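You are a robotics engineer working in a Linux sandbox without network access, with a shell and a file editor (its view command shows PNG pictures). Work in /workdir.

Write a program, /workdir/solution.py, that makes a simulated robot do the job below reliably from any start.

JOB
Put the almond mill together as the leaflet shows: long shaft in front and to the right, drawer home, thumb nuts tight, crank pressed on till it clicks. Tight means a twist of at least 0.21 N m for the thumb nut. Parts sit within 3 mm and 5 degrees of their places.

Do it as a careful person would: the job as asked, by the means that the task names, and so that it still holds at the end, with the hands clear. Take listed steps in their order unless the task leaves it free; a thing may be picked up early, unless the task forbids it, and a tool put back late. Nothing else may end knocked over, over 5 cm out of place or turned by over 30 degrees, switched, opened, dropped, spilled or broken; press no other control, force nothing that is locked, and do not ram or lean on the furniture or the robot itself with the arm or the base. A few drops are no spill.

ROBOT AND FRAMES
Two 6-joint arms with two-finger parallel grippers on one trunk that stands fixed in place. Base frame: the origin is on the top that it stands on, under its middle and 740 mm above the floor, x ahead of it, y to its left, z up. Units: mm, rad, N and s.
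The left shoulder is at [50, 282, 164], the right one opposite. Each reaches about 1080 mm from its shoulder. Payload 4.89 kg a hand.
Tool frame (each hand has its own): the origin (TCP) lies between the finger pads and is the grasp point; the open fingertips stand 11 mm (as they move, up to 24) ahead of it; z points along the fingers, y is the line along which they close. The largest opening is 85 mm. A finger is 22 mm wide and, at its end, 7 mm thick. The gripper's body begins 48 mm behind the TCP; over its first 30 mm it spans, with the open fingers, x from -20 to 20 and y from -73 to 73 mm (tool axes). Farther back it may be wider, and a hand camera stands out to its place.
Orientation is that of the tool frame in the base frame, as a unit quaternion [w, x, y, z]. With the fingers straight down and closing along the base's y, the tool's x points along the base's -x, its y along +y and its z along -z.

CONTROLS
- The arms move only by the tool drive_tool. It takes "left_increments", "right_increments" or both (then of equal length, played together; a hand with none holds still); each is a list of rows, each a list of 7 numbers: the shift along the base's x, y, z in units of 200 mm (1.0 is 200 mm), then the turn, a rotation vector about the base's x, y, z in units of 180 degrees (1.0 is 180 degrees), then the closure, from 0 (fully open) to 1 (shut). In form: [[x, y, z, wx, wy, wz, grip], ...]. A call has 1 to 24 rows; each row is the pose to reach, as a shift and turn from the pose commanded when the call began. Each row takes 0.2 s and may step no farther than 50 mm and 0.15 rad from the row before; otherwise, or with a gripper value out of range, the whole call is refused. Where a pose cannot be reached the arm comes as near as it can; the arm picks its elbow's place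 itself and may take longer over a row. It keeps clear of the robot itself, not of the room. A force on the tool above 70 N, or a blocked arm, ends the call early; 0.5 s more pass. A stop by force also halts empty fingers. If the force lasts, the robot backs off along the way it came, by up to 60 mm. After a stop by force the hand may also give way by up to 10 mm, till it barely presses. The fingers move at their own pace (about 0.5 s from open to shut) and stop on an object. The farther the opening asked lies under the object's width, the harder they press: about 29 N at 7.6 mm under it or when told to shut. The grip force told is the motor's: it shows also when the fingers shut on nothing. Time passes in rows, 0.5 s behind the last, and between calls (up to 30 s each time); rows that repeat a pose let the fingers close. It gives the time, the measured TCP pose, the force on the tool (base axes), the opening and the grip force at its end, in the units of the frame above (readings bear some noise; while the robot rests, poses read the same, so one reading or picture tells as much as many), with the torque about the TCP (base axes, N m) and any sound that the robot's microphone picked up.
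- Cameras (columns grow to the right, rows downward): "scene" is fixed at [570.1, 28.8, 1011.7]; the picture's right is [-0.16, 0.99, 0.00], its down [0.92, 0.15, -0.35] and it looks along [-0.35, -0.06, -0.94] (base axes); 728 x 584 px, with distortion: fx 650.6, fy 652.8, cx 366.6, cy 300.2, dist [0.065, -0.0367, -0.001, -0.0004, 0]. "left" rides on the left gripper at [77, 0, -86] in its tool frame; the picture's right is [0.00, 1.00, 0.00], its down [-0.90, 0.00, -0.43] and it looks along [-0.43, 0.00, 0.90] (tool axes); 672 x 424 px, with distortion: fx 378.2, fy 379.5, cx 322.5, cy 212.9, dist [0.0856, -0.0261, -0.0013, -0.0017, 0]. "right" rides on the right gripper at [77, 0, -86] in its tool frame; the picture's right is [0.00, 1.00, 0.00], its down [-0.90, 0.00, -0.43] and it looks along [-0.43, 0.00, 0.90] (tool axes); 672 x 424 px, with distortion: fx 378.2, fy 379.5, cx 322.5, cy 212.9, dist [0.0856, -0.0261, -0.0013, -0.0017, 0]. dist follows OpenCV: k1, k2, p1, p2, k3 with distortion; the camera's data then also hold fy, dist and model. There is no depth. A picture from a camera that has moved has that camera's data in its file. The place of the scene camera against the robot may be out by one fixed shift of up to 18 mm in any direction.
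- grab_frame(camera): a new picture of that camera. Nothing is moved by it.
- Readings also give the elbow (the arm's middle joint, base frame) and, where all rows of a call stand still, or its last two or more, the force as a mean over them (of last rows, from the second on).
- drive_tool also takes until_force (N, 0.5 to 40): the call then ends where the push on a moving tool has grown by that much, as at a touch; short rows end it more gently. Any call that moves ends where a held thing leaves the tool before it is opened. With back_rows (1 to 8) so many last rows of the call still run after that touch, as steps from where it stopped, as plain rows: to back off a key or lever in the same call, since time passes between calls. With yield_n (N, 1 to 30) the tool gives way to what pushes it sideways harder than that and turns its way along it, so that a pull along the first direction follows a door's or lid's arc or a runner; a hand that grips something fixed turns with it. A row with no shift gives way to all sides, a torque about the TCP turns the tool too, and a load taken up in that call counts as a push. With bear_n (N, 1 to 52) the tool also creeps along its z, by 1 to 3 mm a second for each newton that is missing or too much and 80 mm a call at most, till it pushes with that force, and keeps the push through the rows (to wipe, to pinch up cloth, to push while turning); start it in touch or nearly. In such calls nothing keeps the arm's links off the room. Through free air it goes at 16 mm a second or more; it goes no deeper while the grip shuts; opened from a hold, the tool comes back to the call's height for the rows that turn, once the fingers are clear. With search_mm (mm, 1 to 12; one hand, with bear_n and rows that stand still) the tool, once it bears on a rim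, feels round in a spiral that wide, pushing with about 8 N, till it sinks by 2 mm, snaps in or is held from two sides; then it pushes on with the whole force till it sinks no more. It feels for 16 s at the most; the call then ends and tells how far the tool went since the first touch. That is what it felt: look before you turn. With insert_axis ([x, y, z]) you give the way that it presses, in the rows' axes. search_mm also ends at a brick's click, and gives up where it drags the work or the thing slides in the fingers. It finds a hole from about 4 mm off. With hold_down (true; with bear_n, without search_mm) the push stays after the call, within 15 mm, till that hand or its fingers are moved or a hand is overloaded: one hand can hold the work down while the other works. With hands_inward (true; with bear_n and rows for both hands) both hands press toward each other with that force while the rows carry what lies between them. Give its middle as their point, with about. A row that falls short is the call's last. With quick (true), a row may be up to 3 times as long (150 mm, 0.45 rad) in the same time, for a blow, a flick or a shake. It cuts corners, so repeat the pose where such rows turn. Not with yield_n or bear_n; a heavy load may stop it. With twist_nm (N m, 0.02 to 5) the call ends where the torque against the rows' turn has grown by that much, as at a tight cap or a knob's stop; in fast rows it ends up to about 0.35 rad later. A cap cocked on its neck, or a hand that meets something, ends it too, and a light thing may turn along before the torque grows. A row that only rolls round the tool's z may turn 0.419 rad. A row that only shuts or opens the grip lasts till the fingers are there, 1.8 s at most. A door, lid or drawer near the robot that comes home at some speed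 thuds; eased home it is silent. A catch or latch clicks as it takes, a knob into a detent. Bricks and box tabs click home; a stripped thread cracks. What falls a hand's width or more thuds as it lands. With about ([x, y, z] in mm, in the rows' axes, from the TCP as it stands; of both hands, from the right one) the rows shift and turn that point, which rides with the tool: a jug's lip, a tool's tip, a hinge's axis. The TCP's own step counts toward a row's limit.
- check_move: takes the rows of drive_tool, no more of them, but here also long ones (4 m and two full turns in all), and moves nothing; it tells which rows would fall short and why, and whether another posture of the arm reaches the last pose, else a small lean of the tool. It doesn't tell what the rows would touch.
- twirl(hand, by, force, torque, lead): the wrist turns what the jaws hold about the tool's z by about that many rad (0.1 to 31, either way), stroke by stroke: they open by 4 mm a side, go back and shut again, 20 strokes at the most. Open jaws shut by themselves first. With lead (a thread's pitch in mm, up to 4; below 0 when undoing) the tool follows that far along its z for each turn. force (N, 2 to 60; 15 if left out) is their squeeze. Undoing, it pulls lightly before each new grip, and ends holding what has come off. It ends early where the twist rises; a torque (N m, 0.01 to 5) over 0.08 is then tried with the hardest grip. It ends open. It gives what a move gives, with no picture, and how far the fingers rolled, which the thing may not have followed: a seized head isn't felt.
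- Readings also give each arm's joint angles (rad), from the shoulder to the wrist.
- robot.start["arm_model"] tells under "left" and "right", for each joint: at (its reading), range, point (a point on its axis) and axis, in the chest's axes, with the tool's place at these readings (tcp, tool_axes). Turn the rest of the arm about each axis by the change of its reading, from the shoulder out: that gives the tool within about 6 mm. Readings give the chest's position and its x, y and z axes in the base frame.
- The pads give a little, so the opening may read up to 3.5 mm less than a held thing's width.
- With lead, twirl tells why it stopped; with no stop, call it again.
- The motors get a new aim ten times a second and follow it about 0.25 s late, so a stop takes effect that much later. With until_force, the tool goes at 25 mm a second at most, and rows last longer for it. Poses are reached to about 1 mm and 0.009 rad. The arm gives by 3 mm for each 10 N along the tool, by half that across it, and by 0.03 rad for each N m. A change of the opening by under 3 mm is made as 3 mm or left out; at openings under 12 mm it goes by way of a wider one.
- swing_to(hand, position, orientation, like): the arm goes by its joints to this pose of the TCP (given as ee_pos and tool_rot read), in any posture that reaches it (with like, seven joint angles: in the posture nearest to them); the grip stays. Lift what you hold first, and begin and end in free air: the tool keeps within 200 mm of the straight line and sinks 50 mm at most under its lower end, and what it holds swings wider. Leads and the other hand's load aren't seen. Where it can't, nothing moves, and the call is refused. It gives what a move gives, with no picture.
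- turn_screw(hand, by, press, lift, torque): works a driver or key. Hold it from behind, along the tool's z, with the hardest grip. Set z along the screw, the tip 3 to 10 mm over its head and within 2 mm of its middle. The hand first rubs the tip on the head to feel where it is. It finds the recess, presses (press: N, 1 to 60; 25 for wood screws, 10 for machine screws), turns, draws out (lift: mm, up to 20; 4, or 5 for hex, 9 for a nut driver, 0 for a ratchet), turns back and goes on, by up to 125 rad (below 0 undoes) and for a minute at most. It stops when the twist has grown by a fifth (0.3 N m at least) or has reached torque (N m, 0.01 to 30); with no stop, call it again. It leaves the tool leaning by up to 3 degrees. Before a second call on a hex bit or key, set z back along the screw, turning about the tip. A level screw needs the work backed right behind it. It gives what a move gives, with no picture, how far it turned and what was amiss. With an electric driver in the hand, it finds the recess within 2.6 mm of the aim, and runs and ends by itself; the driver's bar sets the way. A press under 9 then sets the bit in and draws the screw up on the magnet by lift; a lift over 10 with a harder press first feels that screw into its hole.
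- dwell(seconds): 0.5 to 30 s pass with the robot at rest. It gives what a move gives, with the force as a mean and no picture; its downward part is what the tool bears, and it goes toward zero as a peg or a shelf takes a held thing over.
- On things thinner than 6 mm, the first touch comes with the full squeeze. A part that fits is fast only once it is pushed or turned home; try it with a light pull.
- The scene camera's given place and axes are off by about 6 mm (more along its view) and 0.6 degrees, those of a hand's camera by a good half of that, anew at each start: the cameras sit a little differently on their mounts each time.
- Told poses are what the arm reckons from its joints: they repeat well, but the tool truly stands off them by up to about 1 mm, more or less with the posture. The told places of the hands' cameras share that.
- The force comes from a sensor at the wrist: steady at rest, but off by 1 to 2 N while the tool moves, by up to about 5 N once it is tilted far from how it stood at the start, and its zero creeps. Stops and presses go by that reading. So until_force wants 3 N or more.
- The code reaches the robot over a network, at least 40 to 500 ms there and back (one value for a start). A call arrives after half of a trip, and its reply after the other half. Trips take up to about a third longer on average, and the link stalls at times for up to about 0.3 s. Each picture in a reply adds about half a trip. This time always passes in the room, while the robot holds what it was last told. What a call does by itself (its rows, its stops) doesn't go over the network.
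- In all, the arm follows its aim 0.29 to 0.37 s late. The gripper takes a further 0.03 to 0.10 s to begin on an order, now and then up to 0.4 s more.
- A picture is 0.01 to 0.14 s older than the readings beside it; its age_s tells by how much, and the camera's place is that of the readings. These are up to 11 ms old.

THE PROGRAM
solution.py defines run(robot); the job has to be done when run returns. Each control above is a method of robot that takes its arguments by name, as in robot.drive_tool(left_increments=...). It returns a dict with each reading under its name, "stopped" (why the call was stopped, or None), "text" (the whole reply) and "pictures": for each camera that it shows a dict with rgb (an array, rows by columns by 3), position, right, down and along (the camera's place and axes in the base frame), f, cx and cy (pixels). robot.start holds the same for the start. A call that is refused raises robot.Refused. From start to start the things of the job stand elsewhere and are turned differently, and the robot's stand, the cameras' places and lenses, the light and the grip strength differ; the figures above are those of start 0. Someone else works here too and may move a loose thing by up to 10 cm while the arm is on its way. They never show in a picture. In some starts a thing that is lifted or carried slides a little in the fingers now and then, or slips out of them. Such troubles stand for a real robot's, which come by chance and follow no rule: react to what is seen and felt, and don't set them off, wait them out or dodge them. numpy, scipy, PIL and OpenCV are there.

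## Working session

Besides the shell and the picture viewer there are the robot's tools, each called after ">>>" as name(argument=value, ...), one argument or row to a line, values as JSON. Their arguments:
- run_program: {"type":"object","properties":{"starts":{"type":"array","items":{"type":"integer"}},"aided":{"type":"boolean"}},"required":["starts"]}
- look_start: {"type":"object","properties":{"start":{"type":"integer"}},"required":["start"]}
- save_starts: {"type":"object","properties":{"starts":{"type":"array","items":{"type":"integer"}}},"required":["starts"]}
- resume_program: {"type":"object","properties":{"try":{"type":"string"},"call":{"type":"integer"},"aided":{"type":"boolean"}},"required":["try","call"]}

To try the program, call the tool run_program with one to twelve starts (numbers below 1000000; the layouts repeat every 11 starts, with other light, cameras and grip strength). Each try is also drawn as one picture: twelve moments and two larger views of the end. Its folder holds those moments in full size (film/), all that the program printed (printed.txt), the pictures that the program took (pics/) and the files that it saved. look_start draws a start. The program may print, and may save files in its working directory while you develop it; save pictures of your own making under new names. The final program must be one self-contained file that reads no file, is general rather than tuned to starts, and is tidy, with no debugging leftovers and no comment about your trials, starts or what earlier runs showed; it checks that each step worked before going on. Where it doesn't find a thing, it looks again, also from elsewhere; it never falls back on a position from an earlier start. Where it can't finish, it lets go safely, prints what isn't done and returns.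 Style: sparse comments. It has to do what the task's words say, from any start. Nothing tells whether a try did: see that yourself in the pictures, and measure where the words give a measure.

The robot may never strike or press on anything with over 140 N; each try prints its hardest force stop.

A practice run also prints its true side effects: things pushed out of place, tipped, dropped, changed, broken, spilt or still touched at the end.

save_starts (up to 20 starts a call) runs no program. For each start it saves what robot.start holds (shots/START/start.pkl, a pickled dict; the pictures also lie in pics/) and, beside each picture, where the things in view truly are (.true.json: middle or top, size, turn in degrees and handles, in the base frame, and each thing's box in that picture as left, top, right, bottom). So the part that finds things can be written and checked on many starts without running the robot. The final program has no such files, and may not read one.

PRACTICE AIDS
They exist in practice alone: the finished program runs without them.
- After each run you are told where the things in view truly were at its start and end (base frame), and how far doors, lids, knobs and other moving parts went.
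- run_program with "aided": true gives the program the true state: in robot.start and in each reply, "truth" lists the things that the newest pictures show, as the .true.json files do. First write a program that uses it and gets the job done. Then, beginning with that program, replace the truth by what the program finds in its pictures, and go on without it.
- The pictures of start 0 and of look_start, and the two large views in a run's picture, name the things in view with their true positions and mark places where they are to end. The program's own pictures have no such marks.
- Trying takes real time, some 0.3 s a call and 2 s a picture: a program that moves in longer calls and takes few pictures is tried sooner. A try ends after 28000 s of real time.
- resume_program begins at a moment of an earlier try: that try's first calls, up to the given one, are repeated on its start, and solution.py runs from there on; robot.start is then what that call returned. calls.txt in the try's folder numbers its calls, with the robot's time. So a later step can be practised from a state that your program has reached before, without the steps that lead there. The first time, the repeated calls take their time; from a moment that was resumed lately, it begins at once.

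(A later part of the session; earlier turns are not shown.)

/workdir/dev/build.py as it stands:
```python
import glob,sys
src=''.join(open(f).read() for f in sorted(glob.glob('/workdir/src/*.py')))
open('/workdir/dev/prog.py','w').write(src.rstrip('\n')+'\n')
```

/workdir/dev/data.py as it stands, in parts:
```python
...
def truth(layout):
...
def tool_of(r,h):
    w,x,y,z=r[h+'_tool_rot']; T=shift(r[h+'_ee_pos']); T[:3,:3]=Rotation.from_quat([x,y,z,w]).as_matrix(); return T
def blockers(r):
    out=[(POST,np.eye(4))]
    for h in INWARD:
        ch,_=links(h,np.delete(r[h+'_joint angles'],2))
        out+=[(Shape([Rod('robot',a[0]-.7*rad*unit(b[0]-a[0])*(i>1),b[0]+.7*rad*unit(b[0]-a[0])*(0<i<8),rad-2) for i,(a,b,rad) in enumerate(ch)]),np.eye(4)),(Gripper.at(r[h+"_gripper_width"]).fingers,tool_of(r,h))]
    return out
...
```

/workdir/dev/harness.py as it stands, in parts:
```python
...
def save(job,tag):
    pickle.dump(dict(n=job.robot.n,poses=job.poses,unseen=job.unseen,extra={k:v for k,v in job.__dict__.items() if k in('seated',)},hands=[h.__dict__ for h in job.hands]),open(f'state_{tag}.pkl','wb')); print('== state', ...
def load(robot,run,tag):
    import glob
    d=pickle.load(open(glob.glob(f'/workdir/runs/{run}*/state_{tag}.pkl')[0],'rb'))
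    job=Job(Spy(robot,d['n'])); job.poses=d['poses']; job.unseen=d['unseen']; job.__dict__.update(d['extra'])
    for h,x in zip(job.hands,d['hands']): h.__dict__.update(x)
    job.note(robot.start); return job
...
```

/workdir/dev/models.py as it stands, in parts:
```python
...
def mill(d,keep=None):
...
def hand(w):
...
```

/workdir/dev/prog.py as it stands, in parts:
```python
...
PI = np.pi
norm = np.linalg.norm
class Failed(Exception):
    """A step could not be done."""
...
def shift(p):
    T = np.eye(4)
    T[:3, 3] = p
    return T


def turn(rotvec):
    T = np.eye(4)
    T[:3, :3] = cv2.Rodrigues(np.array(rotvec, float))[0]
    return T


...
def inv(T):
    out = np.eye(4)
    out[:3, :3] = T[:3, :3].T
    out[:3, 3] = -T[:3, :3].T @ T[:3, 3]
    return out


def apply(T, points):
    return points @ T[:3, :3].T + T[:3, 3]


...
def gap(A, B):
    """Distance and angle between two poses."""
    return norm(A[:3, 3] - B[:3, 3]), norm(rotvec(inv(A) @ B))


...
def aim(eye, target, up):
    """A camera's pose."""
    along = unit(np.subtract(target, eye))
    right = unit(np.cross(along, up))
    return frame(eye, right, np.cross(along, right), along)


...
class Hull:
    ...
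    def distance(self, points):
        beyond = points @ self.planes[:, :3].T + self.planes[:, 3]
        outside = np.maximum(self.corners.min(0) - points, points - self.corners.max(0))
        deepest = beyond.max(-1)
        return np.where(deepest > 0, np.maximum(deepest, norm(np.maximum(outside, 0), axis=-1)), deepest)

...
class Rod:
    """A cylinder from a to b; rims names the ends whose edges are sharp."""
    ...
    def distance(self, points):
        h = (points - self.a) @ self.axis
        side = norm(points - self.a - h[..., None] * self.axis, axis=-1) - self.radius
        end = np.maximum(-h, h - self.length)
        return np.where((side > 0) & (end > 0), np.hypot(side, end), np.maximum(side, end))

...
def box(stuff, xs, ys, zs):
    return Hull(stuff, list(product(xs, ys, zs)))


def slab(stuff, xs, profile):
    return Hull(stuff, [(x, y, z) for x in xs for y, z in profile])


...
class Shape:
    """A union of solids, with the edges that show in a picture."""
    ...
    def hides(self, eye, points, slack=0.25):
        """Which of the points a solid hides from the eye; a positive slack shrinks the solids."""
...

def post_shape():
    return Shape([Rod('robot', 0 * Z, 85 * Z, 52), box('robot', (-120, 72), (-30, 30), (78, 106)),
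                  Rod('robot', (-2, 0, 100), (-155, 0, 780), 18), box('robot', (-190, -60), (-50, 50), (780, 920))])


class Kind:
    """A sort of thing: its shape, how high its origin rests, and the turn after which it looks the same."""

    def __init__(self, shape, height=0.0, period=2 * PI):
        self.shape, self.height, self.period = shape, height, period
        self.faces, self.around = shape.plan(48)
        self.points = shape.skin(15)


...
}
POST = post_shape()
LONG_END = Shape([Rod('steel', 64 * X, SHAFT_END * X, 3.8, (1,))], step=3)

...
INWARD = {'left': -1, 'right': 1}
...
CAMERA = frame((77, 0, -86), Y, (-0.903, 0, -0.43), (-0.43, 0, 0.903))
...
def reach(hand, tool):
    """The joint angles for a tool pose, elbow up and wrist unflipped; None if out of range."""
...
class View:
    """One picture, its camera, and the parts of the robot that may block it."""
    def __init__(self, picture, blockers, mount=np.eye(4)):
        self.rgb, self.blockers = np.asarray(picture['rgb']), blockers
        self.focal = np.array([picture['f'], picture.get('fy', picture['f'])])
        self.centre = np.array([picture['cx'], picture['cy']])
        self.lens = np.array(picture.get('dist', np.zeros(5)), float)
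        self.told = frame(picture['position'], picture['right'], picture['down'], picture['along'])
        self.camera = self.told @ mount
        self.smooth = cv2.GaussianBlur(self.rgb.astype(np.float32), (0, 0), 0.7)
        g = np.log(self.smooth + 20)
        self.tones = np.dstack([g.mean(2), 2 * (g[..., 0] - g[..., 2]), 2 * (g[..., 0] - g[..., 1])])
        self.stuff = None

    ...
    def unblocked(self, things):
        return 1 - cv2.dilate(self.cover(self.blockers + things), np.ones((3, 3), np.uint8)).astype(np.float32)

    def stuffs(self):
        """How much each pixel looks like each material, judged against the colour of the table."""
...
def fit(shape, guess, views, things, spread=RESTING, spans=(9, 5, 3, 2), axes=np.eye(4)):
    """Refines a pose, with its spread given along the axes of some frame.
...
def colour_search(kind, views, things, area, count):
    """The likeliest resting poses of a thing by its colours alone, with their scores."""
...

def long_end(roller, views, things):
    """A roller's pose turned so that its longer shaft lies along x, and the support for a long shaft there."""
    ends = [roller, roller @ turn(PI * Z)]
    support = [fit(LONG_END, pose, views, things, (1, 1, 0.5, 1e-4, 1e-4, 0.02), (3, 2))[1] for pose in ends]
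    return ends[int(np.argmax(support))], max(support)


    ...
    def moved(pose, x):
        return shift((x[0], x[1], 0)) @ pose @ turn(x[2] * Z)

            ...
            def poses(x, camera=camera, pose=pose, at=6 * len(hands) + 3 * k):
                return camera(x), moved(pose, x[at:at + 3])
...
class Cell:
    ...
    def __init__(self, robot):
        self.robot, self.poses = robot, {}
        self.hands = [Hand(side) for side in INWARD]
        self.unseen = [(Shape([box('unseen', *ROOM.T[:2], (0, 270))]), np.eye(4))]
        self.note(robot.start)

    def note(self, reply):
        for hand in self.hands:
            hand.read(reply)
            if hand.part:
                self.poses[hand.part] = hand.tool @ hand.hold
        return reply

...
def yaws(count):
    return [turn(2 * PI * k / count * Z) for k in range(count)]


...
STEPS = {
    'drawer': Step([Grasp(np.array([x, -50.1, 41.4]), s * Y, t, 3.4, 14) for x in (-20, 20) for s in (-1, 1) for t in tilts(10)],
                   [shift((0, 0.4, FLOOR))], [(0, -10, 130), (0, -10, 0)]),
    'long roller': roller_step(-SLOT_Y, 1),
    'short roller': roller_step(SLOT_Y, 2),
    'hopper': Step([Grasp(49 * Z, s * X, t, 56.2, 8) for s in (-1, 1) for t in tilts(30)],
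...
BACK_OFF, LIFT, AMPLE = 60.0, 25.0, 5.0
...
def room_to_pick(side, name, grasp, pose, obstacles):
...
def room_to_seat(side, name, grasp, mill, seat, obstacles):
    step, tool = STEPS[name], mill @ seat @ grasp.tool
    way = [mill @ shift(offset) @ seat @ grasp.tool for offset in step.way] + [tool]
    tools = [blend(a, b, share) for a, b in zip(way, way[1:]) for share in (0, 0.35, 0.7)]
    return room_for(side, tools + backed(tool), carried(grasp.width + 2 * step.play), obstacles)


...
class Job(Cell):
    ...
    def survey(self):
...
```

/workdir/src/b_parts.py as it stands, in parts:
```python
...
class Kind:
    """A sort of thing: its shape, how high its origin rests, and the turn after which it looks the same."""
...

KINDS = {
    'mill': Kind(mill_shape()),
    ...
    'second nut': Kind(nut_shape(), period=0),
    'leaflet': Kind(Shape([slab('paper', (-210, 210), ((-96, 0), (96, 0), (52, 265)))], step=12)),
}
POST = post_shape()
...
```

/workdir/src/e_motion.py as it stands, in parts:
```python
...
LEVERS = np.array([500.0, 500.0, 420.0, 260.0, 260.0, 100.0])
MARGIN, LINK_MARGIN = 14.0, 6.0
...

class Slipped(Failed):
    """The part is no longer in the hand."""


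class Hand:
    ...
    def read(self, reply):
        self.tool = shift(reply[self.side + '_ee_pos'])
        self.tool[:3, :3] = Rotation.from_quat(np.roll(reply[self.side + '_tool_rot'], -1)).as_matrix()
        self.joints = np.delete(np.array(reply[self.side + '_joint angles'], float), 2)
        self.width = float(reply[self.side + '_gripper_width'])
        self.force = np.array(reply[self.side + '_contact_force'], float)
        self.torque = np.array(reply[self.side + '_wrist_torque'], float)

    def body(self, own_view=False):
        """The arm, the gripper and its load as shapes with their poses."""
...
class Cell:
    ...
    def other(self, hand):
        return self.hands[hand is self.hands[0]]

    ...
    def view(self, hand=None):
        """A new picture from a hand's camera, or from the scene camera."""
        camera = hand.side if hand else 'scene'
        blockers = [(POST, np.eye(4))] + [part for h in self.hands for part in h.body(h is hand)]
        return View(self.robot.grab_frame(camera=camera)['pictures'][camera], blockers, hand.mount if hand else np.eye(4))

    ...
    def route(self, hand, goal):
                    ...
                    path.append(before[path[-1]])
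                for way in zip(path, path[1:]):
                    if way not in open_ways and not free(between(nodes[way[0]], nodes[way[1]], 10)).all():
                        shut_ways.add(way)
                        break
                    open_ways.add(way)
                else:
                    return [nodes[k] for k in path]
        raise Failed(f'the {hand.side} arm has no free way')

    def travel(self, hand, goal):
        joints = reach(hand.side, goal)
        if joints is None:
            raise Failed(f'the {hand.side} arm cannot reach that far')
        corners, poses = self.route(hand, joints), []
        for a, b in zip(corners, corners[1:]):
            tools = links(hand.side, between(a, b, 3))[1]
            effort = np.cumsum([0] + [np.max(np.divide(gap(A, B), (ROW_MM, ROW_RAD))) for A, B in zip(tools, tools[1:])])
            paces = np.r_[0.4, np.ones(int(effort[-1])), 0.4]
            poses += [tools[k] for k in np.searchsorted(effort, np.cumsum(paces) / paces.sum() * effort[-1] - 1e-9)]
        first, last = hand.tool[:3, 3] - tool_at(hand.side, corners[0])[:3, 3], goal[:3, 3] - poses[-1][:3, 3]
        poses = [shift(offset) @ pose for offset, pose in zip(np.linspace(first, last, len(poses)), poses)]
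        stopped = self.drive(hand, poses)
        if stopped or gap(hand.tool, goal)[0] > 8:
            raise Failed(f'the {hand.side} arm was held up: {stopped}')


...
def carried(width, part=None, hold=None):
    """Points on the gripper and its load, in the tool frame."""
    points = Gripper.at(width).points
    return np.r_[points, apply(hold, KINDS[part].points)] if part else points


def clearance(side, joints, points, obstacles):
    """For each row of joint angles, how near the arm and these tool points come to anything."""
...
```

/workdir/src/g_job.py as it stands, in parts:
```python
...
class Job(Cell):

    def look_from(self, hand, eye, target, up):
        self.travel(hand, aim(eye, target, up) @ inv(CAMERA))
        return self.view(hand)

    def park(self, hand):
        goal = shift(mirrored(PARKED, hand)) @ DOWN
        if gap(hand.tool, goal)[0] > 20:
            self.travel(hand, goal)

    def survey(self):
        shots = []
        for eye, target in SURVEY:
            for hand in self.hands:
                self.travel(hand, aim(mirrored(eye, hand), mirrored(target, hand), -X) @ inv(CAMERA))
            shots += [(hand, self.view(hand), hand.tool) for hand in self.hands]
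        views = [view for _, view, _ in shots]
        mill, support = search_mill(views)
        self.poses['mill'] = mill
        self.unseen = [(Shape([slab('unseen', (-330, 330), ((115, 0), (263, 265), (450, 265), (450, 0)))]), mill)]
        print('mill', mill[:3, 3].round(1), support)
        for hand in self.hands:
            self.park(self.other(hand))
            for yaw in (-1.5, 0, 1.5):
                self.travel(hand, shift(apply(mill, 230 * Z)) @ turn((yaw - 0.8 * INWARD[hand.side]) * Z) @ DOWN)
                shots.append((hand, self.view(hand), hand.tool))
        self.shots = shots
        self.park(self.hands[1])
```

```bash
cd /workdir; sed -i "s/box('unseen', \*ROOM.T\[:2\], (0, 270))/box('unseen', (250, 700), (-350, 350), (0, 270))/" src/e_motion.py; python3 dev/build.py
cat > dev/mock.py <<'E'
import sys; sys.path.insert(0,'/workdir/dev')
from data import *
class Mock:
    Refused=RuntimeError
    def __init__(s,start):
        s.start=pickle.load(open(f'/workdir/shots/{start}/start.pkl','rb')); s.r={k:v for k,v in s.start.items() if k not in('pictures','truth')}; s.r['stopped']=None; s.rows=0; s.calls=0
    def drive_tool(s,**a):
        s.calls+=1
        for h in INWARD:
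            rows=a.get(h+'_increments')
            if not rows: continue
            assert len(rows)<=24
            T0=tool_of(s.r,h); P=T0
            for r in rows:
                T=turn(np.array(r[3:6])*PI)@T0; T[:3,3]=T0[:3,3]+200*np.array(r[:3]); d,an=gap(P,T); assert d<=50 and an<=.15,(d,an); P=T; s.rows+=1
            q=reach(h,P); s.r=dict(s.r); s.r[h+'_ee_pos']=P[:3,3]; s.r[h+'_tool_rot']=np.roll(Rotation.from_matrix(P[:3,:3]).as_quat(),1); s.r[h+'_joint angles']=np.insert(q,2,0); s.r[h+'_gripper_width']=max(85*(1-rows[-1][6]),3)
        return s.r
MILLS=pickle.load(open('/workdir/dev/mills.pkl','rb'))
def world(s):
    T=truth(s); T['first nut']=T.pop('nut 1'); T['second nut']=T.pop('nut 2'); T['mill']=MILLS[s%11]; return T
E
cat > /tmp/m.py <<'E'
import sys; sys.path.insert(0,'/workdir/dev')
from mock import *
import prog,time
for s in range(11):
    j=Job(Mock(s)); j.view=lambda h=None:None; prog.search_mill=lambda v:(MILLS[s],1); t=time.time()
    try: j.survey()
    except Failed as e: print(s,e)
    print(s,j.robot.calls,j.robot.rows,round(time.time()-t,1))
E
OMP_NUM_THREADS=1 python3 /tmp/m.py
```

```text
mill [133.3  39.6  -0. ] 1
0 the right arm has no free way
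0 11 134 22.3
mill [214.4   9.3   0. ] 1
1 the left arm cannot reach that far
1 7 60 0.7
mill [216.5   9.7   0. ] 1
2 the left arm cannot reach that far
2 7 59 0.9
mill [133.2  39.1  -0. ] 1
3 the right arm has no free way
3 11 134 21.5
mill [163.3  10.4  -0. ] 1
4 17 236 1.7
mill [212.3 -41.2   0. ] 1
5 the right arm cannot reach that far
5 11 134 0.9
mill [214.6  60.   -0. ] 1
6 the left arm cannot reach that far
6 7 60 0.9
mill [213.4   9.8  -0. ] 1
7 the left arm cannot reach that far
7 7 58 0.6
mill [214.6  10.2   0. ] 1
8 the left arm cannot reach that far
8 7 59 0.7
mill [213.9   9.9  -0. ] 1
9 the left arm cannot reach that far
9 7 59 0.6
mill [212.4  12.5   0. ] 1
10 the left arm cannot reach that far
10 7 58 0.4
```

```bash
cd /workdir; python3 - <<'E'
p='src/g_job.py'; s=open(p).read()
old=s[s.index("    def look_from("):s.index("    def park(")]
new='''    def vantages(self, hand, target, distance, leans, slant=PI / 3):
        """Tool poses in free air from which the hand's camera sees the target, the nearest first."""
        obstacles, found = self.obstacles(hand), []
        screens = [(POST, np.eye(4))] + self.other(hand).body()
        for lean, bearing in product(np.radians(leans), yaws(12)):
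            eye = target + distance * apply(bearing @ turn(lean * Y), Z)
            if any(shape.hides(apply(inv(pose), eye), apply(inv(pose), target[None]), -15)[0] for shape, pose in screens):
                continue
            for roll in yaws(8):
                tool = aim(eye, target, apply(bearing @ roll, X)) @ inv(CAMERA)
                joints = reach(hand.side, tool) if -tool[2, 2] > np.cos(slant) else None
                if joints is not None and clearance(hand.side, joints, carried(hand.width), obstacles)[0] > MARGIN + 4:
                    found.append((norm((joints - hand.joints) * LEVERS), tool))
        return [tool for _, tool in sorted(found, key=lambda f: f[0])]

    def tour(self, hand, tools, count):
        """Pictures from some of these poses, as unlike each other as may be."""
        tools, visited = list(tools), []
        while tools and len(visited) < count:
            tools.sort(key=lambda tool: -min([gap(tool, v)[1] for v in visited] + [1.6]))
            try:
                self.travel(hand, tools.pop(0))
            except NoWay:
                continue
            visited.append(hand.tool)
            yield self.view(hand)

'''
s=s.replace(old,new)
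old=s[s.index("            for yaw in (-1.5"):s.index("        self.shots = shots")]
new='''            tools = self.vantages(hand, apply(mill, 70 * Z), 250, (15, 25), 0.3)
            shots += [(hand, view, hand.tool) for view in self.tour(hand, tools, 3)]
'''
s=s.replace(old,new)
open(p,'w').write(s)
p='src/e_motion.py'; s=open(p).read()
s=s.replace('''class Slipped(Failed):''','''class NoWay(Failed):
    """The arm cannot get there; it has not moved."""


class Slipped(Failed):''')
s=s.replace("raise Failed(f'the {hand.side} arm has no free way')","raise NoWay(f'the {hand.side} arm has no free way')").replace("raise Failed(f'the {hand.side} arm cannot reach that far')","raise NoWay(f'the {hand.side} arm cannot reach that far')")
open(p,'w').write(s)
E
python3 dev/build.py; sed -i 's/    print(s,j.robot.calls/    print([(h.side[0],t[:3,3].round().tolist(),int(np.degrees(np.arctan2(t[1,0],t[0,0])))) for h,v,t in j.shots[4:]]); print(s,j.robot.calls/' /tmp/m.py;  OMP_NUM_THREADS=1 python3 /tmp/m.py | grep -v ^mill
```

```text
[]
0 6 42 197.9
[('l', [210.0, 9.0, 213.0], 180), ('l', [229.0, 35.0, 210.0], 60), ('l', [229.0, -16.0, 210.0], -60), ('r', [214.0, -20.0, 210.0], -90), ('r', [210.0, 12.0, 213.0], 150), ('r', [240.0, 24.0, 210.0], 29)]
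1 16 221 1.7
[('l', [212.0, 10.0, 213.0], 180), ('l', [231.0, 35.0, 210.0], 60), ('l', [231.0, -16.0, 210.0], -59), ('r', [216.0, -20.0, 210.0], -90), ('r', [212.0, 12.0, 213.0], 150), ('r', [242.0, 24.0, 210.0], 30)]
2 16 220 1.5
[]
3 6 42 189.9
[('l', [159.0, 13.0, 213.0], 150), ('l', [189.0, 25.0, 210.0], 29), ('l', [163.0, -19.0, 210.0], -90), ('r', [178.0, -15.0, 210.0], -59), ('r', [159.0, 10.0, 213.0], -180), ('r', [163.0, 40.0, 210.0], 90)]
4 14 182 1.9
[('l', [208.0, -41.0, 213.0], -180), ('l', [227.0, -16.0, 210.0], 60), ('l', [216.0, -43.0, 213.0], -30), ('r', [208.0, -39.0, 213.0], 150), ('r', [212.0, -71.0, 210.0], -90), ('r', [238.0, -27.0, 210.0], 29)]
5 15 190 1.1
[('l', [211.0, 62.0, 213.0], 150), ('l', [240.0, 75.0, 210.0], 29), ('l', [215.0, 31.0, 210.0], -90), ('r', [215.0, 31.0, 210.0], -90), ('r', [211.0, 62.0, 213.0], 150), ('r', [240.0, 75.0, 210.0], 29)]
6 16 216 1.3
[('l', [209.0, 10.0, 213.0], 180), ('l', [228.0, 35.0, 210.0], 60), ('l', [228.0, -16.0, 210.0], -60), ('r', [213.0, -20.0, 210.0], -90), ('r', [209.0, 12.0, 213.0], 150), ('r', [239.0, 24.0, 210.0], 30)]
7 16 219 1.2
[('l', [210.0, 10.0, 213.0], 180), ('l', [229.0, 36.0, 210.0], 59), ('l', [229.0, -15.0, 210.0], -60), ('r', [215.0, -19.0, 210.0], -90), ('r', [211.0, 13.0, 213.0], 150), ('r', [240.0, 25.0, 210.0], 30)]
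8 16 220 1.4
[('l', [209.0, 10.0, 213.0], 180), ('l', [229.0, 35.0, 210.0], 60), ('l', [229.0, -16.0, 210.0], -59), ('r', [214.0, -19.0, 210.0], -90), ('r', [210.0, 12.0, 213.0], 149), ('r', [239.0, 25.0, 210.0], 29)]
9 16 220 1.3
[('l', [208.0, 13.0, 213.0], 180), ('l', [227.0, 38.0, 210.0], 59), ('l', [227.0, -13.0, 210.0], -59), ('r', [212.0, -17.0, 210.0], -90), ('r', [208.0, 15.0, 213.0], 150), ('r', [238.0, 27.0, 210.0], 29)]
10 16 219 1.2
```

```bash
cd /workdir; cat > /tmp/m.py <<'E'
import sys; sys.path.insert(0,'/workdir/dev')
from data import *
rows=[]
for ss in ((0,1),(6,8),(5,10)):
    row=[]
    for s in ss:
        L=pickle.load(open(f'/workdir/runs/007_start{s}/log.pkl','rb'))
        v=View(L[2][1],blockers(L[2][2]))
        row+=[v.rgb,np.dstack([(v.stuffs()['paper']*v.unblocked([])*255).astype(np.uint8)]*3)]
    rows.append(np.hstack(row))
Image.fromarray(np.vstack(rows)).resize((1820,1095)).save('/tmp/a.png')
E
OMP_NUM_THREADS=1 python3 /tmp/m.py
```

```text
(no output)
```

View /tmp/a.png

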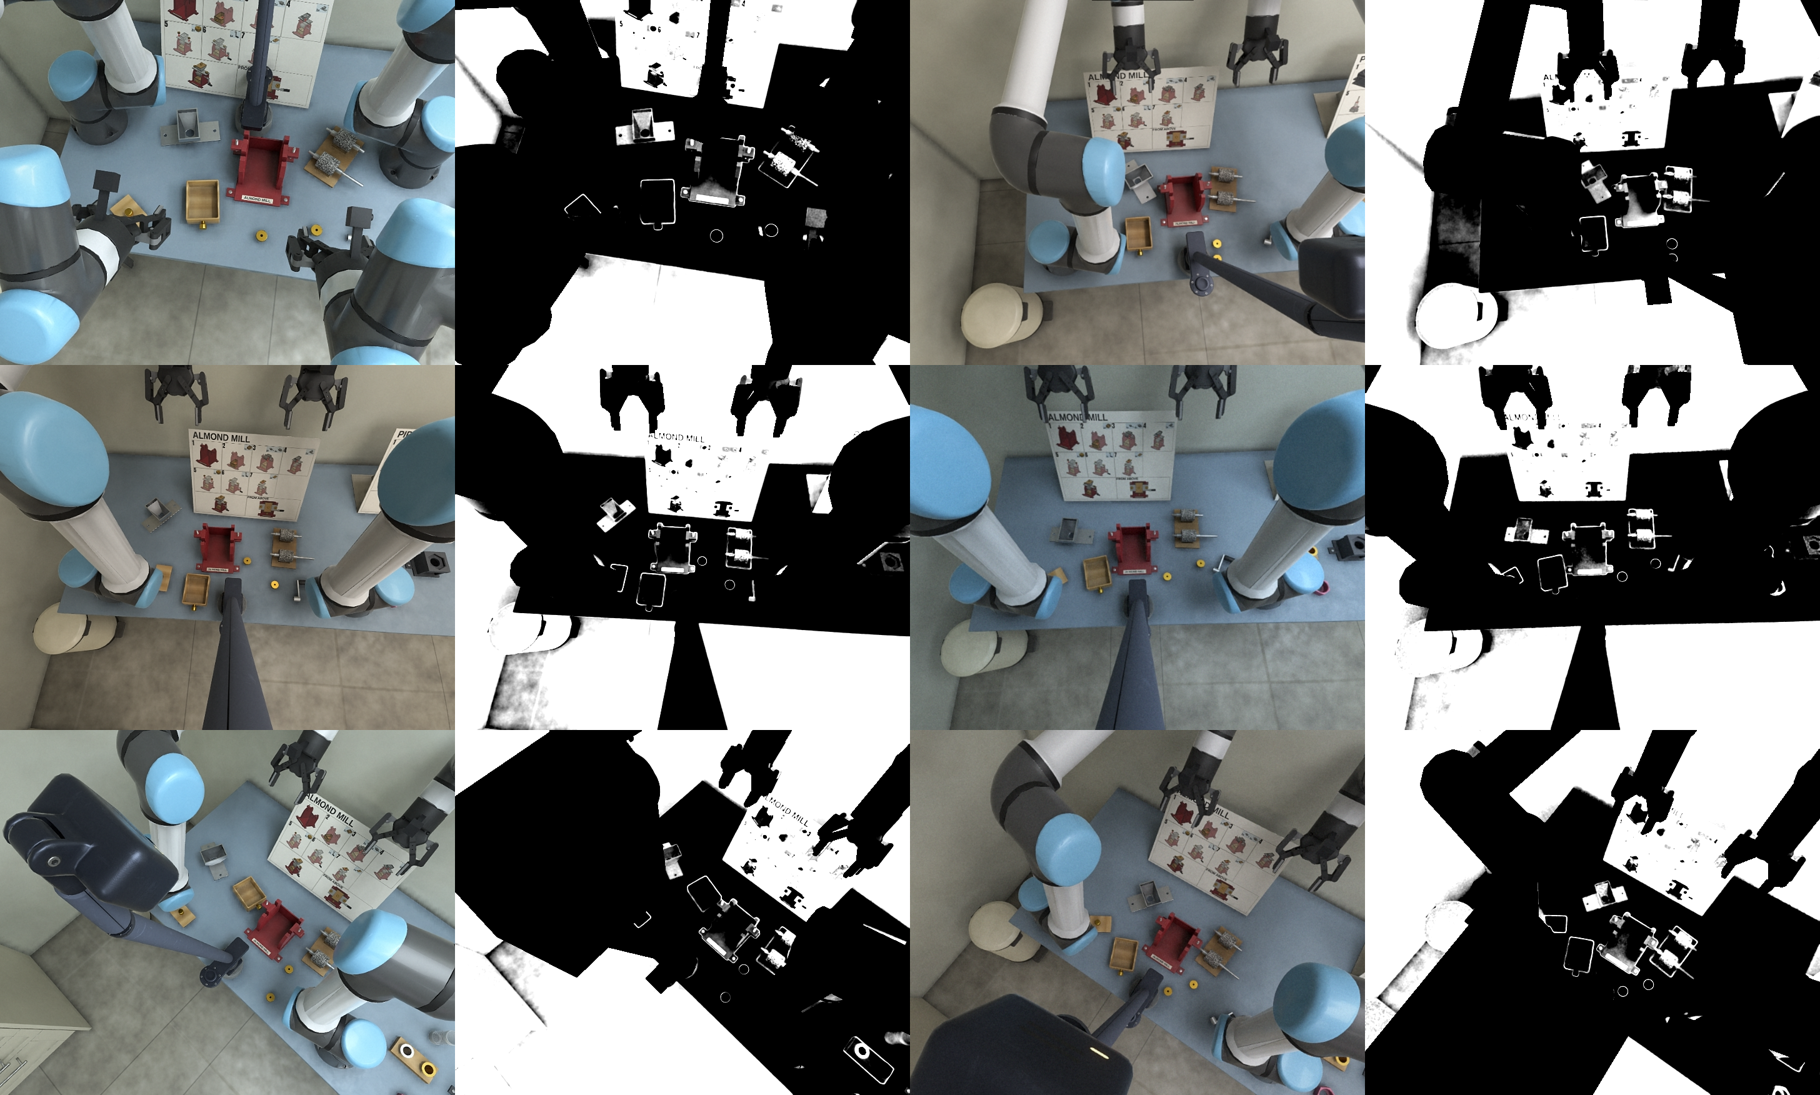

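```bash
cd /workdir; python3 - <<'E'
p='src/b_parts.py'; s=open(p).read()
s=s.replace('''    'leaflet': Kind(Shape([slab('paper', (-210, 210), ((-96, 0), (96, 0), (52, 265)))], step=12)),
''','''    'leaflet': leaflet_kind(),
''')
s=s.replace('''KINDS = {''','''def leaflet_kind():
    """Only its foot stands out: higher up the wall behind has the same colour."""
    kind = Kind(Shape([slab('paper', (-210, 210), ((-96, 0), (96, 0), (52, 265)))], step=12))
    row = np.linspace(-198, 198, 17)
    inside = [(x, -88) for x in row] + list(product((-198, 198), range(-88, -50, 8)))
    kind.faces = {'paper': np.array([(x, y, 1.8 * (y + 96)) for x, y in inside])}
    kind.around = np.array([(x, -108) for x in row] + list(product((-226, 226), range(-96, -58, 8))), float)
    return kind


KINDS = {''')
open(p,'w').write(s)
E
python3 dev/build.py; cat > /tmp/m.py <<'E'
import sys; sys.path.insert(0,'/workdir/dev')
from mock import *
import time
for s in range(11):
    L=pickle.load(open(f'/workdir/runs/007_start{s}/log.pkl','rb')); T=world(s); t=time.time()
    V=[View(p,blockers(r)) for c,p,r in L[2:7]]; k=KINDS['leaflet']
    c=apply(T['mill'],280*Y); things=[(KINDS['mill'].shape,T['mill'])]
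    out=[]
    for vs in (V[:1],V):
        for P,col in colour_search(k,vs,things,((c[0]-200,c[0]+200),(c[1]-200,c[1]+200)),2):
            P2,e=fit(k.shape,P,vs,things)
            out.append(f'{col:.2f} {e:.2f} '+(str(np.round(err(k,P,T['leaflet'])))+str(np.round(err(k,P2,T['leaflet']))) if 'leaflet' in T else str(P2[:2,3].round())))
    print(s,' | '.join(out),round(time.time()-t,1))
E
OMP_NUM_THREADS=1 python3 /tmp/m.py
```

```text
0 0.66 0.83 [13. -2.][16. -1.] | 0.56 0.33 [136. -92.][145. -91.] | 0.69 0.60 [ 1. -2.][14. -1.] | 0.54 0.19 [136. -92.][142. -91.] 1.6
1 0.58 0.23 [222. -76.][217. -76.] | 0.57 0.28 [48. 14.][44. 13.] | 0.64 0.36 [12. -1.][ 9. -3.] | 0.59 0.23 [216. -76.][211. -76.] 2.0
2 0.56 0.61 [23. -2.][6. 0.] | 0.54 0.42 [184.  80.][166.  80.] | 0.67 0.51 [ 8. -2.][ 6. -1.] | 0.53 0.42 [178.  80.][167.  80.] 1.3
3 0.62 0.67 [-191.  -11.] | 0.48 0.23 [-304.   71.] | 0.59 0.58 [-172.    0.] | 0.51 0.18 [-220.  -11.] 0.9
4 0.75 0.75 [11.  2.][24.  1.] | 0.60 0.36 [165. -88.][173. -90.] | 0.75 0.30 [5. 2.][3. 1.] | 0.63 0.31 [170. -88.][162. -88.] 1.1
5 0.59 0.55 [12.  2.][15.  0.] | 0.54 0.21 [207. -73.][204. -74.] | 0.70 0.48 [4. 2.][13.  2.] | 0.53 0.21 [ 74. -28.][ 59. -29.] 0.6
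6 0.72 0.00 [ 8. -2.][ 8. -2.] | 0.54 0.00 [130. -39.][130. -39.] | 0.82 0.61 [ 8. -2.][ 5. -1.] | 0.56 0.32 [214.  73.][199.  76.] 0.5
7 0.68 0.56 [ 7. -2.][9. 1.] | 0.56 0.23 [120.  50.][124.  49.] | 0.64 0.35 [ 7. -2.][ 7. -1.] | 0.56 0.23 [120.  50.][122.  49.] 0.7
8 0.77 0.00 [ 5. -1.][ 5. -1.] | 0.55 0.00 [176. -83.][176. -83.] | 0.81 0.68 [ 5. -1.][4. 0.] | 0.59 0.42 [176. -83.][163. -89.] 0.6
9 0.72 0.61 [11.  3.][12. -0.] | 0.54 0.24 [ 58. -19.][ 71. -18.] | 0.70 0.63 [4. 3.][ 2. -0.] | 0.52 0.23 [ 58. -19.][ 66. -21.] 0.9
10 0.76 0.59 [9. 1.][17. -0.] | 0.56 0.23 [137. -66.][131. -67.] | 0.75 0.60 [9. 1.][17. -0.] | 0.56 0.23 [137. -66.][131. -67.] 0.8
```

```bash
cd /workdir; python3 - <<'E'
p='src/b_parts.py'; s=open(p).read()
old=s[s.index("def post_shape"):s.index("class Kind")]
s=s.replace(old,'')
s=s.replace("POST = post_shape()\n","""POST = [(Shape([Rod('robot', 0 * Z, 85 * Z, 52), box('robot', (-120, 72), (-30, 30), (78, 106))]), np.eye(4)),
        (Shape([Rod('robot', (-2, 0, 100), (-155, 0, 780), 18)]), np.eye(4)),
        (Shape([box('robot', (-190, -60), (-50, 50), (780, 920))]), np.eye(4))]
""")
open(p,'w').write(s)
p='src/d_vision.py'; s=open(p).read()
s=s.replace("self.rgb, self.blockers = np.asarray(picture['rgb']), blockers","self.rgb = np.asarray(picture['rgb'])")
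s=s.replace("        self.camera = self.told @ mount\n","        self.camera = self.told @ mount\n        self.blockers = [(s, pose) for s, pose in blockers if s.distance(apply(inv(pose), self.told[None, :3, 3]))[0] > 10]\n")
s=s.replace('''def long_end(''','''def search_leaflet(mill, views):
    """The leaflet stands behind the mill and faces the same way."""
    area = [(c - 200, c + 200) for c in apply(mill, 280 * Y)[:2]]
    found = colour_search(KINDS['leaflet'], views, [(KINDS['mill'].shape, mill)], area, 20)
    return next((pose for pose, score in found if score > 0.4 and gap(pose, mill)[1] < 0.5), None)


def long_end(''')
open(p,'w').write(s)
p='src/e_motion.py'; s=open(p).read()
s=s.replace("[(POST, np.eye(4))]","POST")
open(p,'w').write(s)
p='src/g_job.py'; s=open(p).read()
s=s.replace("[(POST, np.eye(4))]","POST")
old=s[s.index("        self.unseen = [("):s.index("        for hand in self.hands:\n            self.park(self.other")]
s=s.replace(old,'''        self.poses['leaflet'] = search_leaflet(mill, views + [self.view()])
        self.unseen = []
        print('mill', mill[:3, 3].round(1), support, self.poses['leaflet'][:2, 3])
''')
open(p,'w').write(s)
E
sed -i 's/out=\[(POST,np.eye(4))\]/out=list(POST)/' dev/data.py
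cat >> dev/mock.py <<'E'
_w=world
def world(s):
    T=_w(s)
    if 'leaflet' not in T: T['leaflet']=shift((-172,0,0))@turn(PI/2*Z)
    return T
E
python3 dev/build.py; cat > /tmp/m.py <<'E'
import sys; sys.path.insert(0,'/workdir/dev')
from mock import *
import prog,time
for s in (0,3,4):
    j=Job(Mock(s)); j.view=lambda h=None:None; prog.search_mill=lambda v:(MILLS[s],1); prog.search_leaflet=lambda m,v:world(s)['leaflet']; t=time.time()
    try: j.survey()
    except Failed as e: print(s,e)
    print([(h.side[0],t[:3,3].round().tolist(),int(np.degrees(np.arctan2(t[1,0],t[0,0])))) for h,v,t in j.shots[4:]]); print(s,j.robot.calls,j.robot.rows,round(time.time()-t,1))
E
OMP_NUM_THREADS=1 python3 /tmp/m.py
cat > /tmp/p.py <<'E'
import sys; sys.path.insert(0,'/workdir/dev')
from mock import *
import prog,time
for s in range(11):
    W=world(s); mill=W['mill']; out=[]; t=time.time()
    for name,step in STEPS.items():
        obs=[(KINDS[n].shape,p) for n,p in W.items() if n!=name]+POST
        best=(-1e9,); bp=-1e9
        for side in INWARD:
            for g in step.grasps:
                rp=room_to_pick(side,name,g,W[name],obs); bp=max(bp,rp)
                if rp<0.5 or min(rp,AMPLE)+AMPLE-g.cost<=best[0]: continue
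                for seat in step.seats:
                    rs=room_to_seat(side,name,g,mill,seat,obs)
                    sc=min(rp,AMPLE)+min(rs,AMPLE)-g.cost-(100 if rs<0.3 else 0)
                    if sc>best[0]: best=(sc,side,g,seat,rp,rs)
        if len(best)>1: out.append(f'{name[:2]}:{best[1][0]} t{np.degrees(best[2].tilt):.0f} {best[4]:.1f}/{best[5]:.1f}')
        else: out.append(f'{name[:2]}: NONE pick {bp:.1f}')
        W[name]=mill@(best[3] if len(best)>1 else step.seats[0])
    print(s,' | '.join(out),round(time.time()-t,1),flush=True)
E
OMP_NUM_THREADS=1 timeout 500 python3 /tmp/p.py
```

```text
mill [133.3  39.6  -0. ] 1 [-166.  -61.]
[('l', [129.0, 42.0, 213.0], 150), ('l', [163.0, 40.0, 210.0], 0), ('l', [119.0, 14.0, 210.0], -120), ('r', [148.0, 14.0, 210.0], -59), ('r', [129.0, 40.0, 213.0], -179), ('r', [133.0, 69.0, 210.0], 90)]
0 14 182 1.4
mill [133.2  39.1  -0. ] 1 [-172.    0.]
[('l', [129.0, 41.0, 213.0], 150), ('l', [163.0, 39.0, 210.0], 0), ('l', [119.0, 14.0, 210.0], -120), ('r', [148.0, 14.0, 210.0], -59), ('r', [129.0, 39.0, 213.0], 180), ('r', [133.0, 68.0, 210.0], 90)]
3 14 182 2.3
mill [163.3  10.4  -0. ] 1 [440.  22.]
[('l', [159.0, 13.0, 213.0], 150), ('l', [189.0, 25.0, 210.0], 29), ('l', [163.0, -19.0, 210.0], -90), ('r', [178.0, -15.0, 210.0], -59), ('r', [159.0, 10.0, 213.0], -180), ('r', [163.0, 40.0, 210.0], 90)]
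4 14 182 2.7
0 dr:l t-10 3.8/8.3 | lo:r t0 6.2/2.3 | sh:r t0 6.2/2.3 | ho:l t-10 7.9/19.8 | fi:l t0 8.6/6.0 | se:r t0 8.6/6.0 | cr:l t0 0.6/3.3 | li:r t0 8.3/14.3 17.1
1 dr:r t10 3.8/8.3 | lo:r t30 6.0/2.3 | sh:l t0 6.2/2.3 | ho:l t0 7.9/33.2 | fi: NONE pick -3.0 | se:r t0 6.1/6.0 | cr:l t0 0.6/-0.7 | li:r t0 8.3/14.3 13.2
2 dr:r t10 2.7/-7.6 | lo:l t0 6.2/2.3 | sh:r t0 6.2/2.3 | ho:l t0 7.9/33.2 | fi: NONE pick -21.5 | se: NONE pick -37.4 | cr:l t0 0.6/-0.7 | li:r t0 8.3/14.3 12.5
3 dr:r t10 3.8/8.3 | lo:r t0 6.2/2.3 | sh:r t0 6.2/2.3 | ho:l t-10 7.9/20.2 | fi: NONE pick -2.8 | se:r t0 8.6/6.0 | cr:l t0 0.6/3.3 | li:r t0 8.3/14.3 20.4
4 dr:l t10 1.1/-11.7 | lo:l t0 6.2/2.3 | sh:l t0 6.2/2.3 | ho:r t0 7.9/33.2 | fi:l t0 7.7/-13.7 | se: NONE pick -13.7 | cr:l t0 0.6/-0.7 | li:r t0 8.3/14.3 13.2
5 dr: NONE pick -2.3 | lo:l t0 6.2/2.3 | sh:r t0 6.2/2.3 | ho:r t0 7.9/29.8 | fi:l t0 8.4/6.0 | se:l t0 2.0/6.0 | cr:l t0 0.6/-0.7 | li:r t0 8.3/14.2 13.7
6 dr:r t10 2.7/-7.6 | lo:l t0 6.2/2.3 | sh:l t0 6.2/2.3 | ho:l t0 7.9/18.7 | fi: NONE pick -10.8 | se:l t0 8.6/6.0 | cr:l t0 0.6/-0.7 | li:r t0 8.3/14.3 15.2
7 dr:l t-10 2.7/-7.6 | lo:l t10 6.2/2.3 | sh:l t0 6.2/2.3 | ho:l t0 7.9/33.2 | fi: NONE pick -2.0 | se:l t0 8.6/6.0 | cr:l t0 0.6/-0.7 | li:r t0 8.3/14.3 13.0
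8 dr:r t-10 3.8/8.3 | lo:l t0 6.2/2.3 | sh:l t0 6.2/2.3 | ho:l t0 7.9/33.2 | fi:l t0 8.6/6.0 | se:l t0 8.6/6.0 | cr:l t0 0.6/-0.7 | li:r t0 8.3/14.3 15.8
9 dr:r t10 3.8/8.3 | lo:l t0 6.2/2.3 | sh:l t0 6.2/2.3 | ho:l t0 7.9/33.2 | fi:l t0 8.6/6.0 | se:l t0 2.7/6.0 | cr:l t0 0.6/-0.7 | li:r t0 8.3/14.3 14.1
10 dr:l t10 1.5/-7.6 | lo:r t10 6.2/2.3 | sh:l t0 6.2/2.3 | ho:l t0 7.9/33.2 | fi: NONE pick -4.0 | se:l t0 8.6/6.0 | cr:l t0 0.6/-0.7 | li:r t0 8.3/14.3 14.3
```

>>> run_program(
  starts=[0,2,7,8],
)

```text
start 0: the program ran to its end; ended at 60 s after 26 calls; force stops 0; side effects: none; picture: runs/010_start0/film.png
truly, at the start (base frame, mm): flour drawer middle [267.0, -94.0, 21.0], turned 100.0 degrees; short shaft roller middle [34.0, 247.0, 30.0], turned 153.0 degrees; long shaft roller middle [119.0, 228.0, 30.0], turned 167.0 degrees; mill hopper middle [61.0, -168.0, 28.0], turned 105.0 degrees; hopper lid middle [314.0, -273.0, 17.0], turned 142.0 degrees; thumb nut middle [320.0, 62.0, 9.0], turned 126.0 degrees; thumb nut middle [285.0, 195.0, 9.0], turned 103.0 degrees; mill crank middle [259.0, 302.0, 9.0], turned -179.0 degrees
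truly, at the end (base frame, mm): flour drawer middle [267.0, -94.0, 21.0], turned 100.0 degrees; short shaft roller middle [34.0, 247.0, 30.0], turned 153.0 degrees; long shaft roller middle [119.0, 228.0, 30.0], turned 167.0 degrees; mill hopper middle [61.0, -168.0, 28.0], turned 105.0 degrees; hopper lid middle [314.0, -273.0, 17.0], turned 142.0 degrees; thumb nut middle [320.0, 62.0, 9.0], turned 126.0 degrees; thumb nut middle [285.0, 195.0, 9.0], turned 103.0 degrees; mill crank middle [259.0, 302.0, 9.0], turned -179.0 degrees; roller rest middle [71.0, 227.0, 7.0], turned 62.0 degrees
mill [131.   40.4   0. ] 0.4773369832239393 [-168.97  -55.22]
== state survey call 26

start 2: the program ran to its end; ended at 66 s after 27 calls; force stops 0; side effects: none; picture: runs/010_start2/film.png
truly, at the start (base frame, mm): flour drawer middle [34.0, 133.0, 21.0], turned -97.0 degrees; short shaft roller middle [322.0, -226.0, 30.0], turned 6.0 degrees; long shaft roller middle [241.0, -257.0, 30.0], turned 21.0 degrees; mill hopper middle [288.0, 217.0, 28.0], turned -125.0 degrees; thumb nut middle [173.0, -90.0, 9.0], turned -73.0 degrees; thumb nut middle [3.0, -131.0, 9.0], turned -32.0 degrees; mill crank middle [60.0, -288.0, 9.0], turned -28.0 degrees; leaflet middle [502.0, 28.0, 133.0], turned -85.0 degrees
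truly, at the end (base frame, mm): flour drawer middle [34.0, 133.0, 21.0], turned -97.0 degrees; short shaft roller middle [322.0, -226.0, 30.0], turned 6.0 degrees; long shaft roller middle [241.0, -257.0, 30.0], turned 21.0 degrees; mill hopper middle [288.0, 217.0, 28.0], turned -125.0 degrees; hopper lid middle [128.0, 292.0, 17.0], turned 161.0 degrees; thumb nut middle [173.0, -90.0, 9.0], turned -73.0 degrees; thumb nut middle [3.0, -131.0, 9.0], turned -32.0 degrees; mill crank middle [60.0, -288.0, 9.0], turned -28.0 degrees; roller rest middle [281.0, -230.0, 7.0], turned -85.0 degrees; gun barrel middle [280.0, -580.0, 45.0], turned -90.0 degrees; round nozzle middle [175.0, -524.0, 22.0], turned -90.0 degrees; leaflet middle [502.0, 28.0, 133.0], turned -85.0 degrees; nozzle block middle [175.0, -560.0, 11.0], turned -90.0 degrees; star nozzle middle [175.0, -596.0, 22.0], turned -90.0 degrees
mill [218.7   8.1   0. ] 0.42176214345166463 [505.68  17.19]
== state survey call 27

start 7: the program ran to its end; ended at 63 s after 27 calls; force stops 0; side effects: none; picture: runs/010_start7/film.png
truly, at the start (base frame, mm): flour drawer middle [61.0, 141.0, 21.0], turned -58.0 degrees; short shaft roller middle [311.0, -146.0, 30.0], turned -10.0 degrees; long shaft roller middle [224.0, -153.0, 30.0], turned 5.0 degrees; mill hopper middle [281.0, 166.0, 28.0], turned -63.0 degrees; thumb nut middle [52.0, -66.0, 9.0], turned 72.0 degrees; thumb nut middle [116.0, -118.0, 9.0], turned 142.0 degrees; mill crank middle [125.0, -297.0, 9.0], turned 13.0 degrees; leaflet middle [498.0, -49.0, 133.0], turned -85.0 degrees; roller rest middle [270.0, -138.0, 7.0], turned -101.0 degrees
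truly, at the end (base frame, mm): flour drawer middle [61.0, 141.0, 21.0], turned -58.0 degrees; short shaft roller middle [311.0, -146.0, 30.0], turned -10.0 degrees; long shaft roller middle [224.0, -153.0, 30.0], turned 5.0 degrees; mill hopper middle [281.0, 166.0, 28.0], turned -63.0 degrees; hopper lid middle [44.0, 260.0, 17.0], turned 97.0 degrees; thumb nut middle [52.0, -66.0, 9.0], turned 72.0 degrees; thumb nut middle [116.0, -118.0, 9.0], turned 142.0 degrees; mill crank middle [125.0, -297.0, 9.0], turned 13.0 degrees; roller rest middle [270.0, -138.0, 7.0], turned -101.0 degrees; leaflet middle [498.0, -49.0, 133.0], turned -85.0 degrees; gun barrel middle [280.0, -580.0, 45.0], turned -90.0 degrees; round nozzle middle [175.0, -524.0, 22.0], turned -90.0 degrees; nozzle block middle [175.0, -560.0, 11.0], turned -90.0 degrees; star nozzle middle [175.0, -596.0, 22.0], turned -90.0 degrees
mill [212.8  10.5   0. ] 0.4194346340143455 [499.63 -53.71]
== state survey call 27

start 8: the program ran to its end; ended at 67 s after 27 calls; force stops 0; side effects: none; picture: runs/010_start8/film.png
truly, at the start (base frame, mm): flour drawer middle [110.0, 135.0, 21.0], turned -79.0 degrees; short shaft roller middle [332.0, -192.0, 30.0], turned -2.0 degrees; long shaft roller middle [247.0, -210.0, 30.0], turned 13.0 degrees; mill hopper middle [274.0, 242.0, 28.0], turned 84.0 degrees; hopper lid middle [100.0, 297.0, 17.0], turned 31.0 degrees; thumb nut middle [147.0, -224.0, 9.0], turned -22.0 degrees; thumb nut middle [103.0, -103.0, 9.0], turned 102.0 degrees; mill crank middle [140.0, -305.0, 9.0], turned -26.0 degrees; leaflet middle [515.0, 70.0, 133.0], turned -91.0 degrees; roller rest middle [290.0, -189.0, 7.0], turned -93.0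 degrees
truly, at the end (base frame, mm): flour drawer middle [110.0, 135.0, 21.0], turned -79.0 degrees; short shaft roller middle [332.0, -192.0, 30.0], turned -2.0 degrees; long shaft roller middle [247.0, -210.0, 30.0], turned 13.0 degrees; mill hopper middle [274.0, 242.0, 28.0], turned 84.0 degrees; hopper lid middle [100.0, 297.0, 17.0], turned 31.0 degrees; thumb nut middle [147.0, -224.0, 9.0], turned -22.0 degrees; thumb nut middle [103.0, -103.0, 9.0], turned 102.0 degrees; roller rest middle [290.0, -189.0, 7.0], turned -93.0 degrees; leaflet middle [515.0, 70.0, 133.0], turned -91.0 degrees; gun barrel middle [280.0, -580.0, 45.0], turned -90.0 degrees; round nozzle middle [175.0, -524.0, 22.0], turned -90.0 degrees; nozzle block middle [175.0, -560.0, 11.0], turned -90.0 degrees; star nozzle middle [175.0, -596.0, 22.0], turned -90.0 degrees
mill [214.7   8.7   0. ] 0.5110974561263427 [519.53  70.23]
== state survey call 27
```

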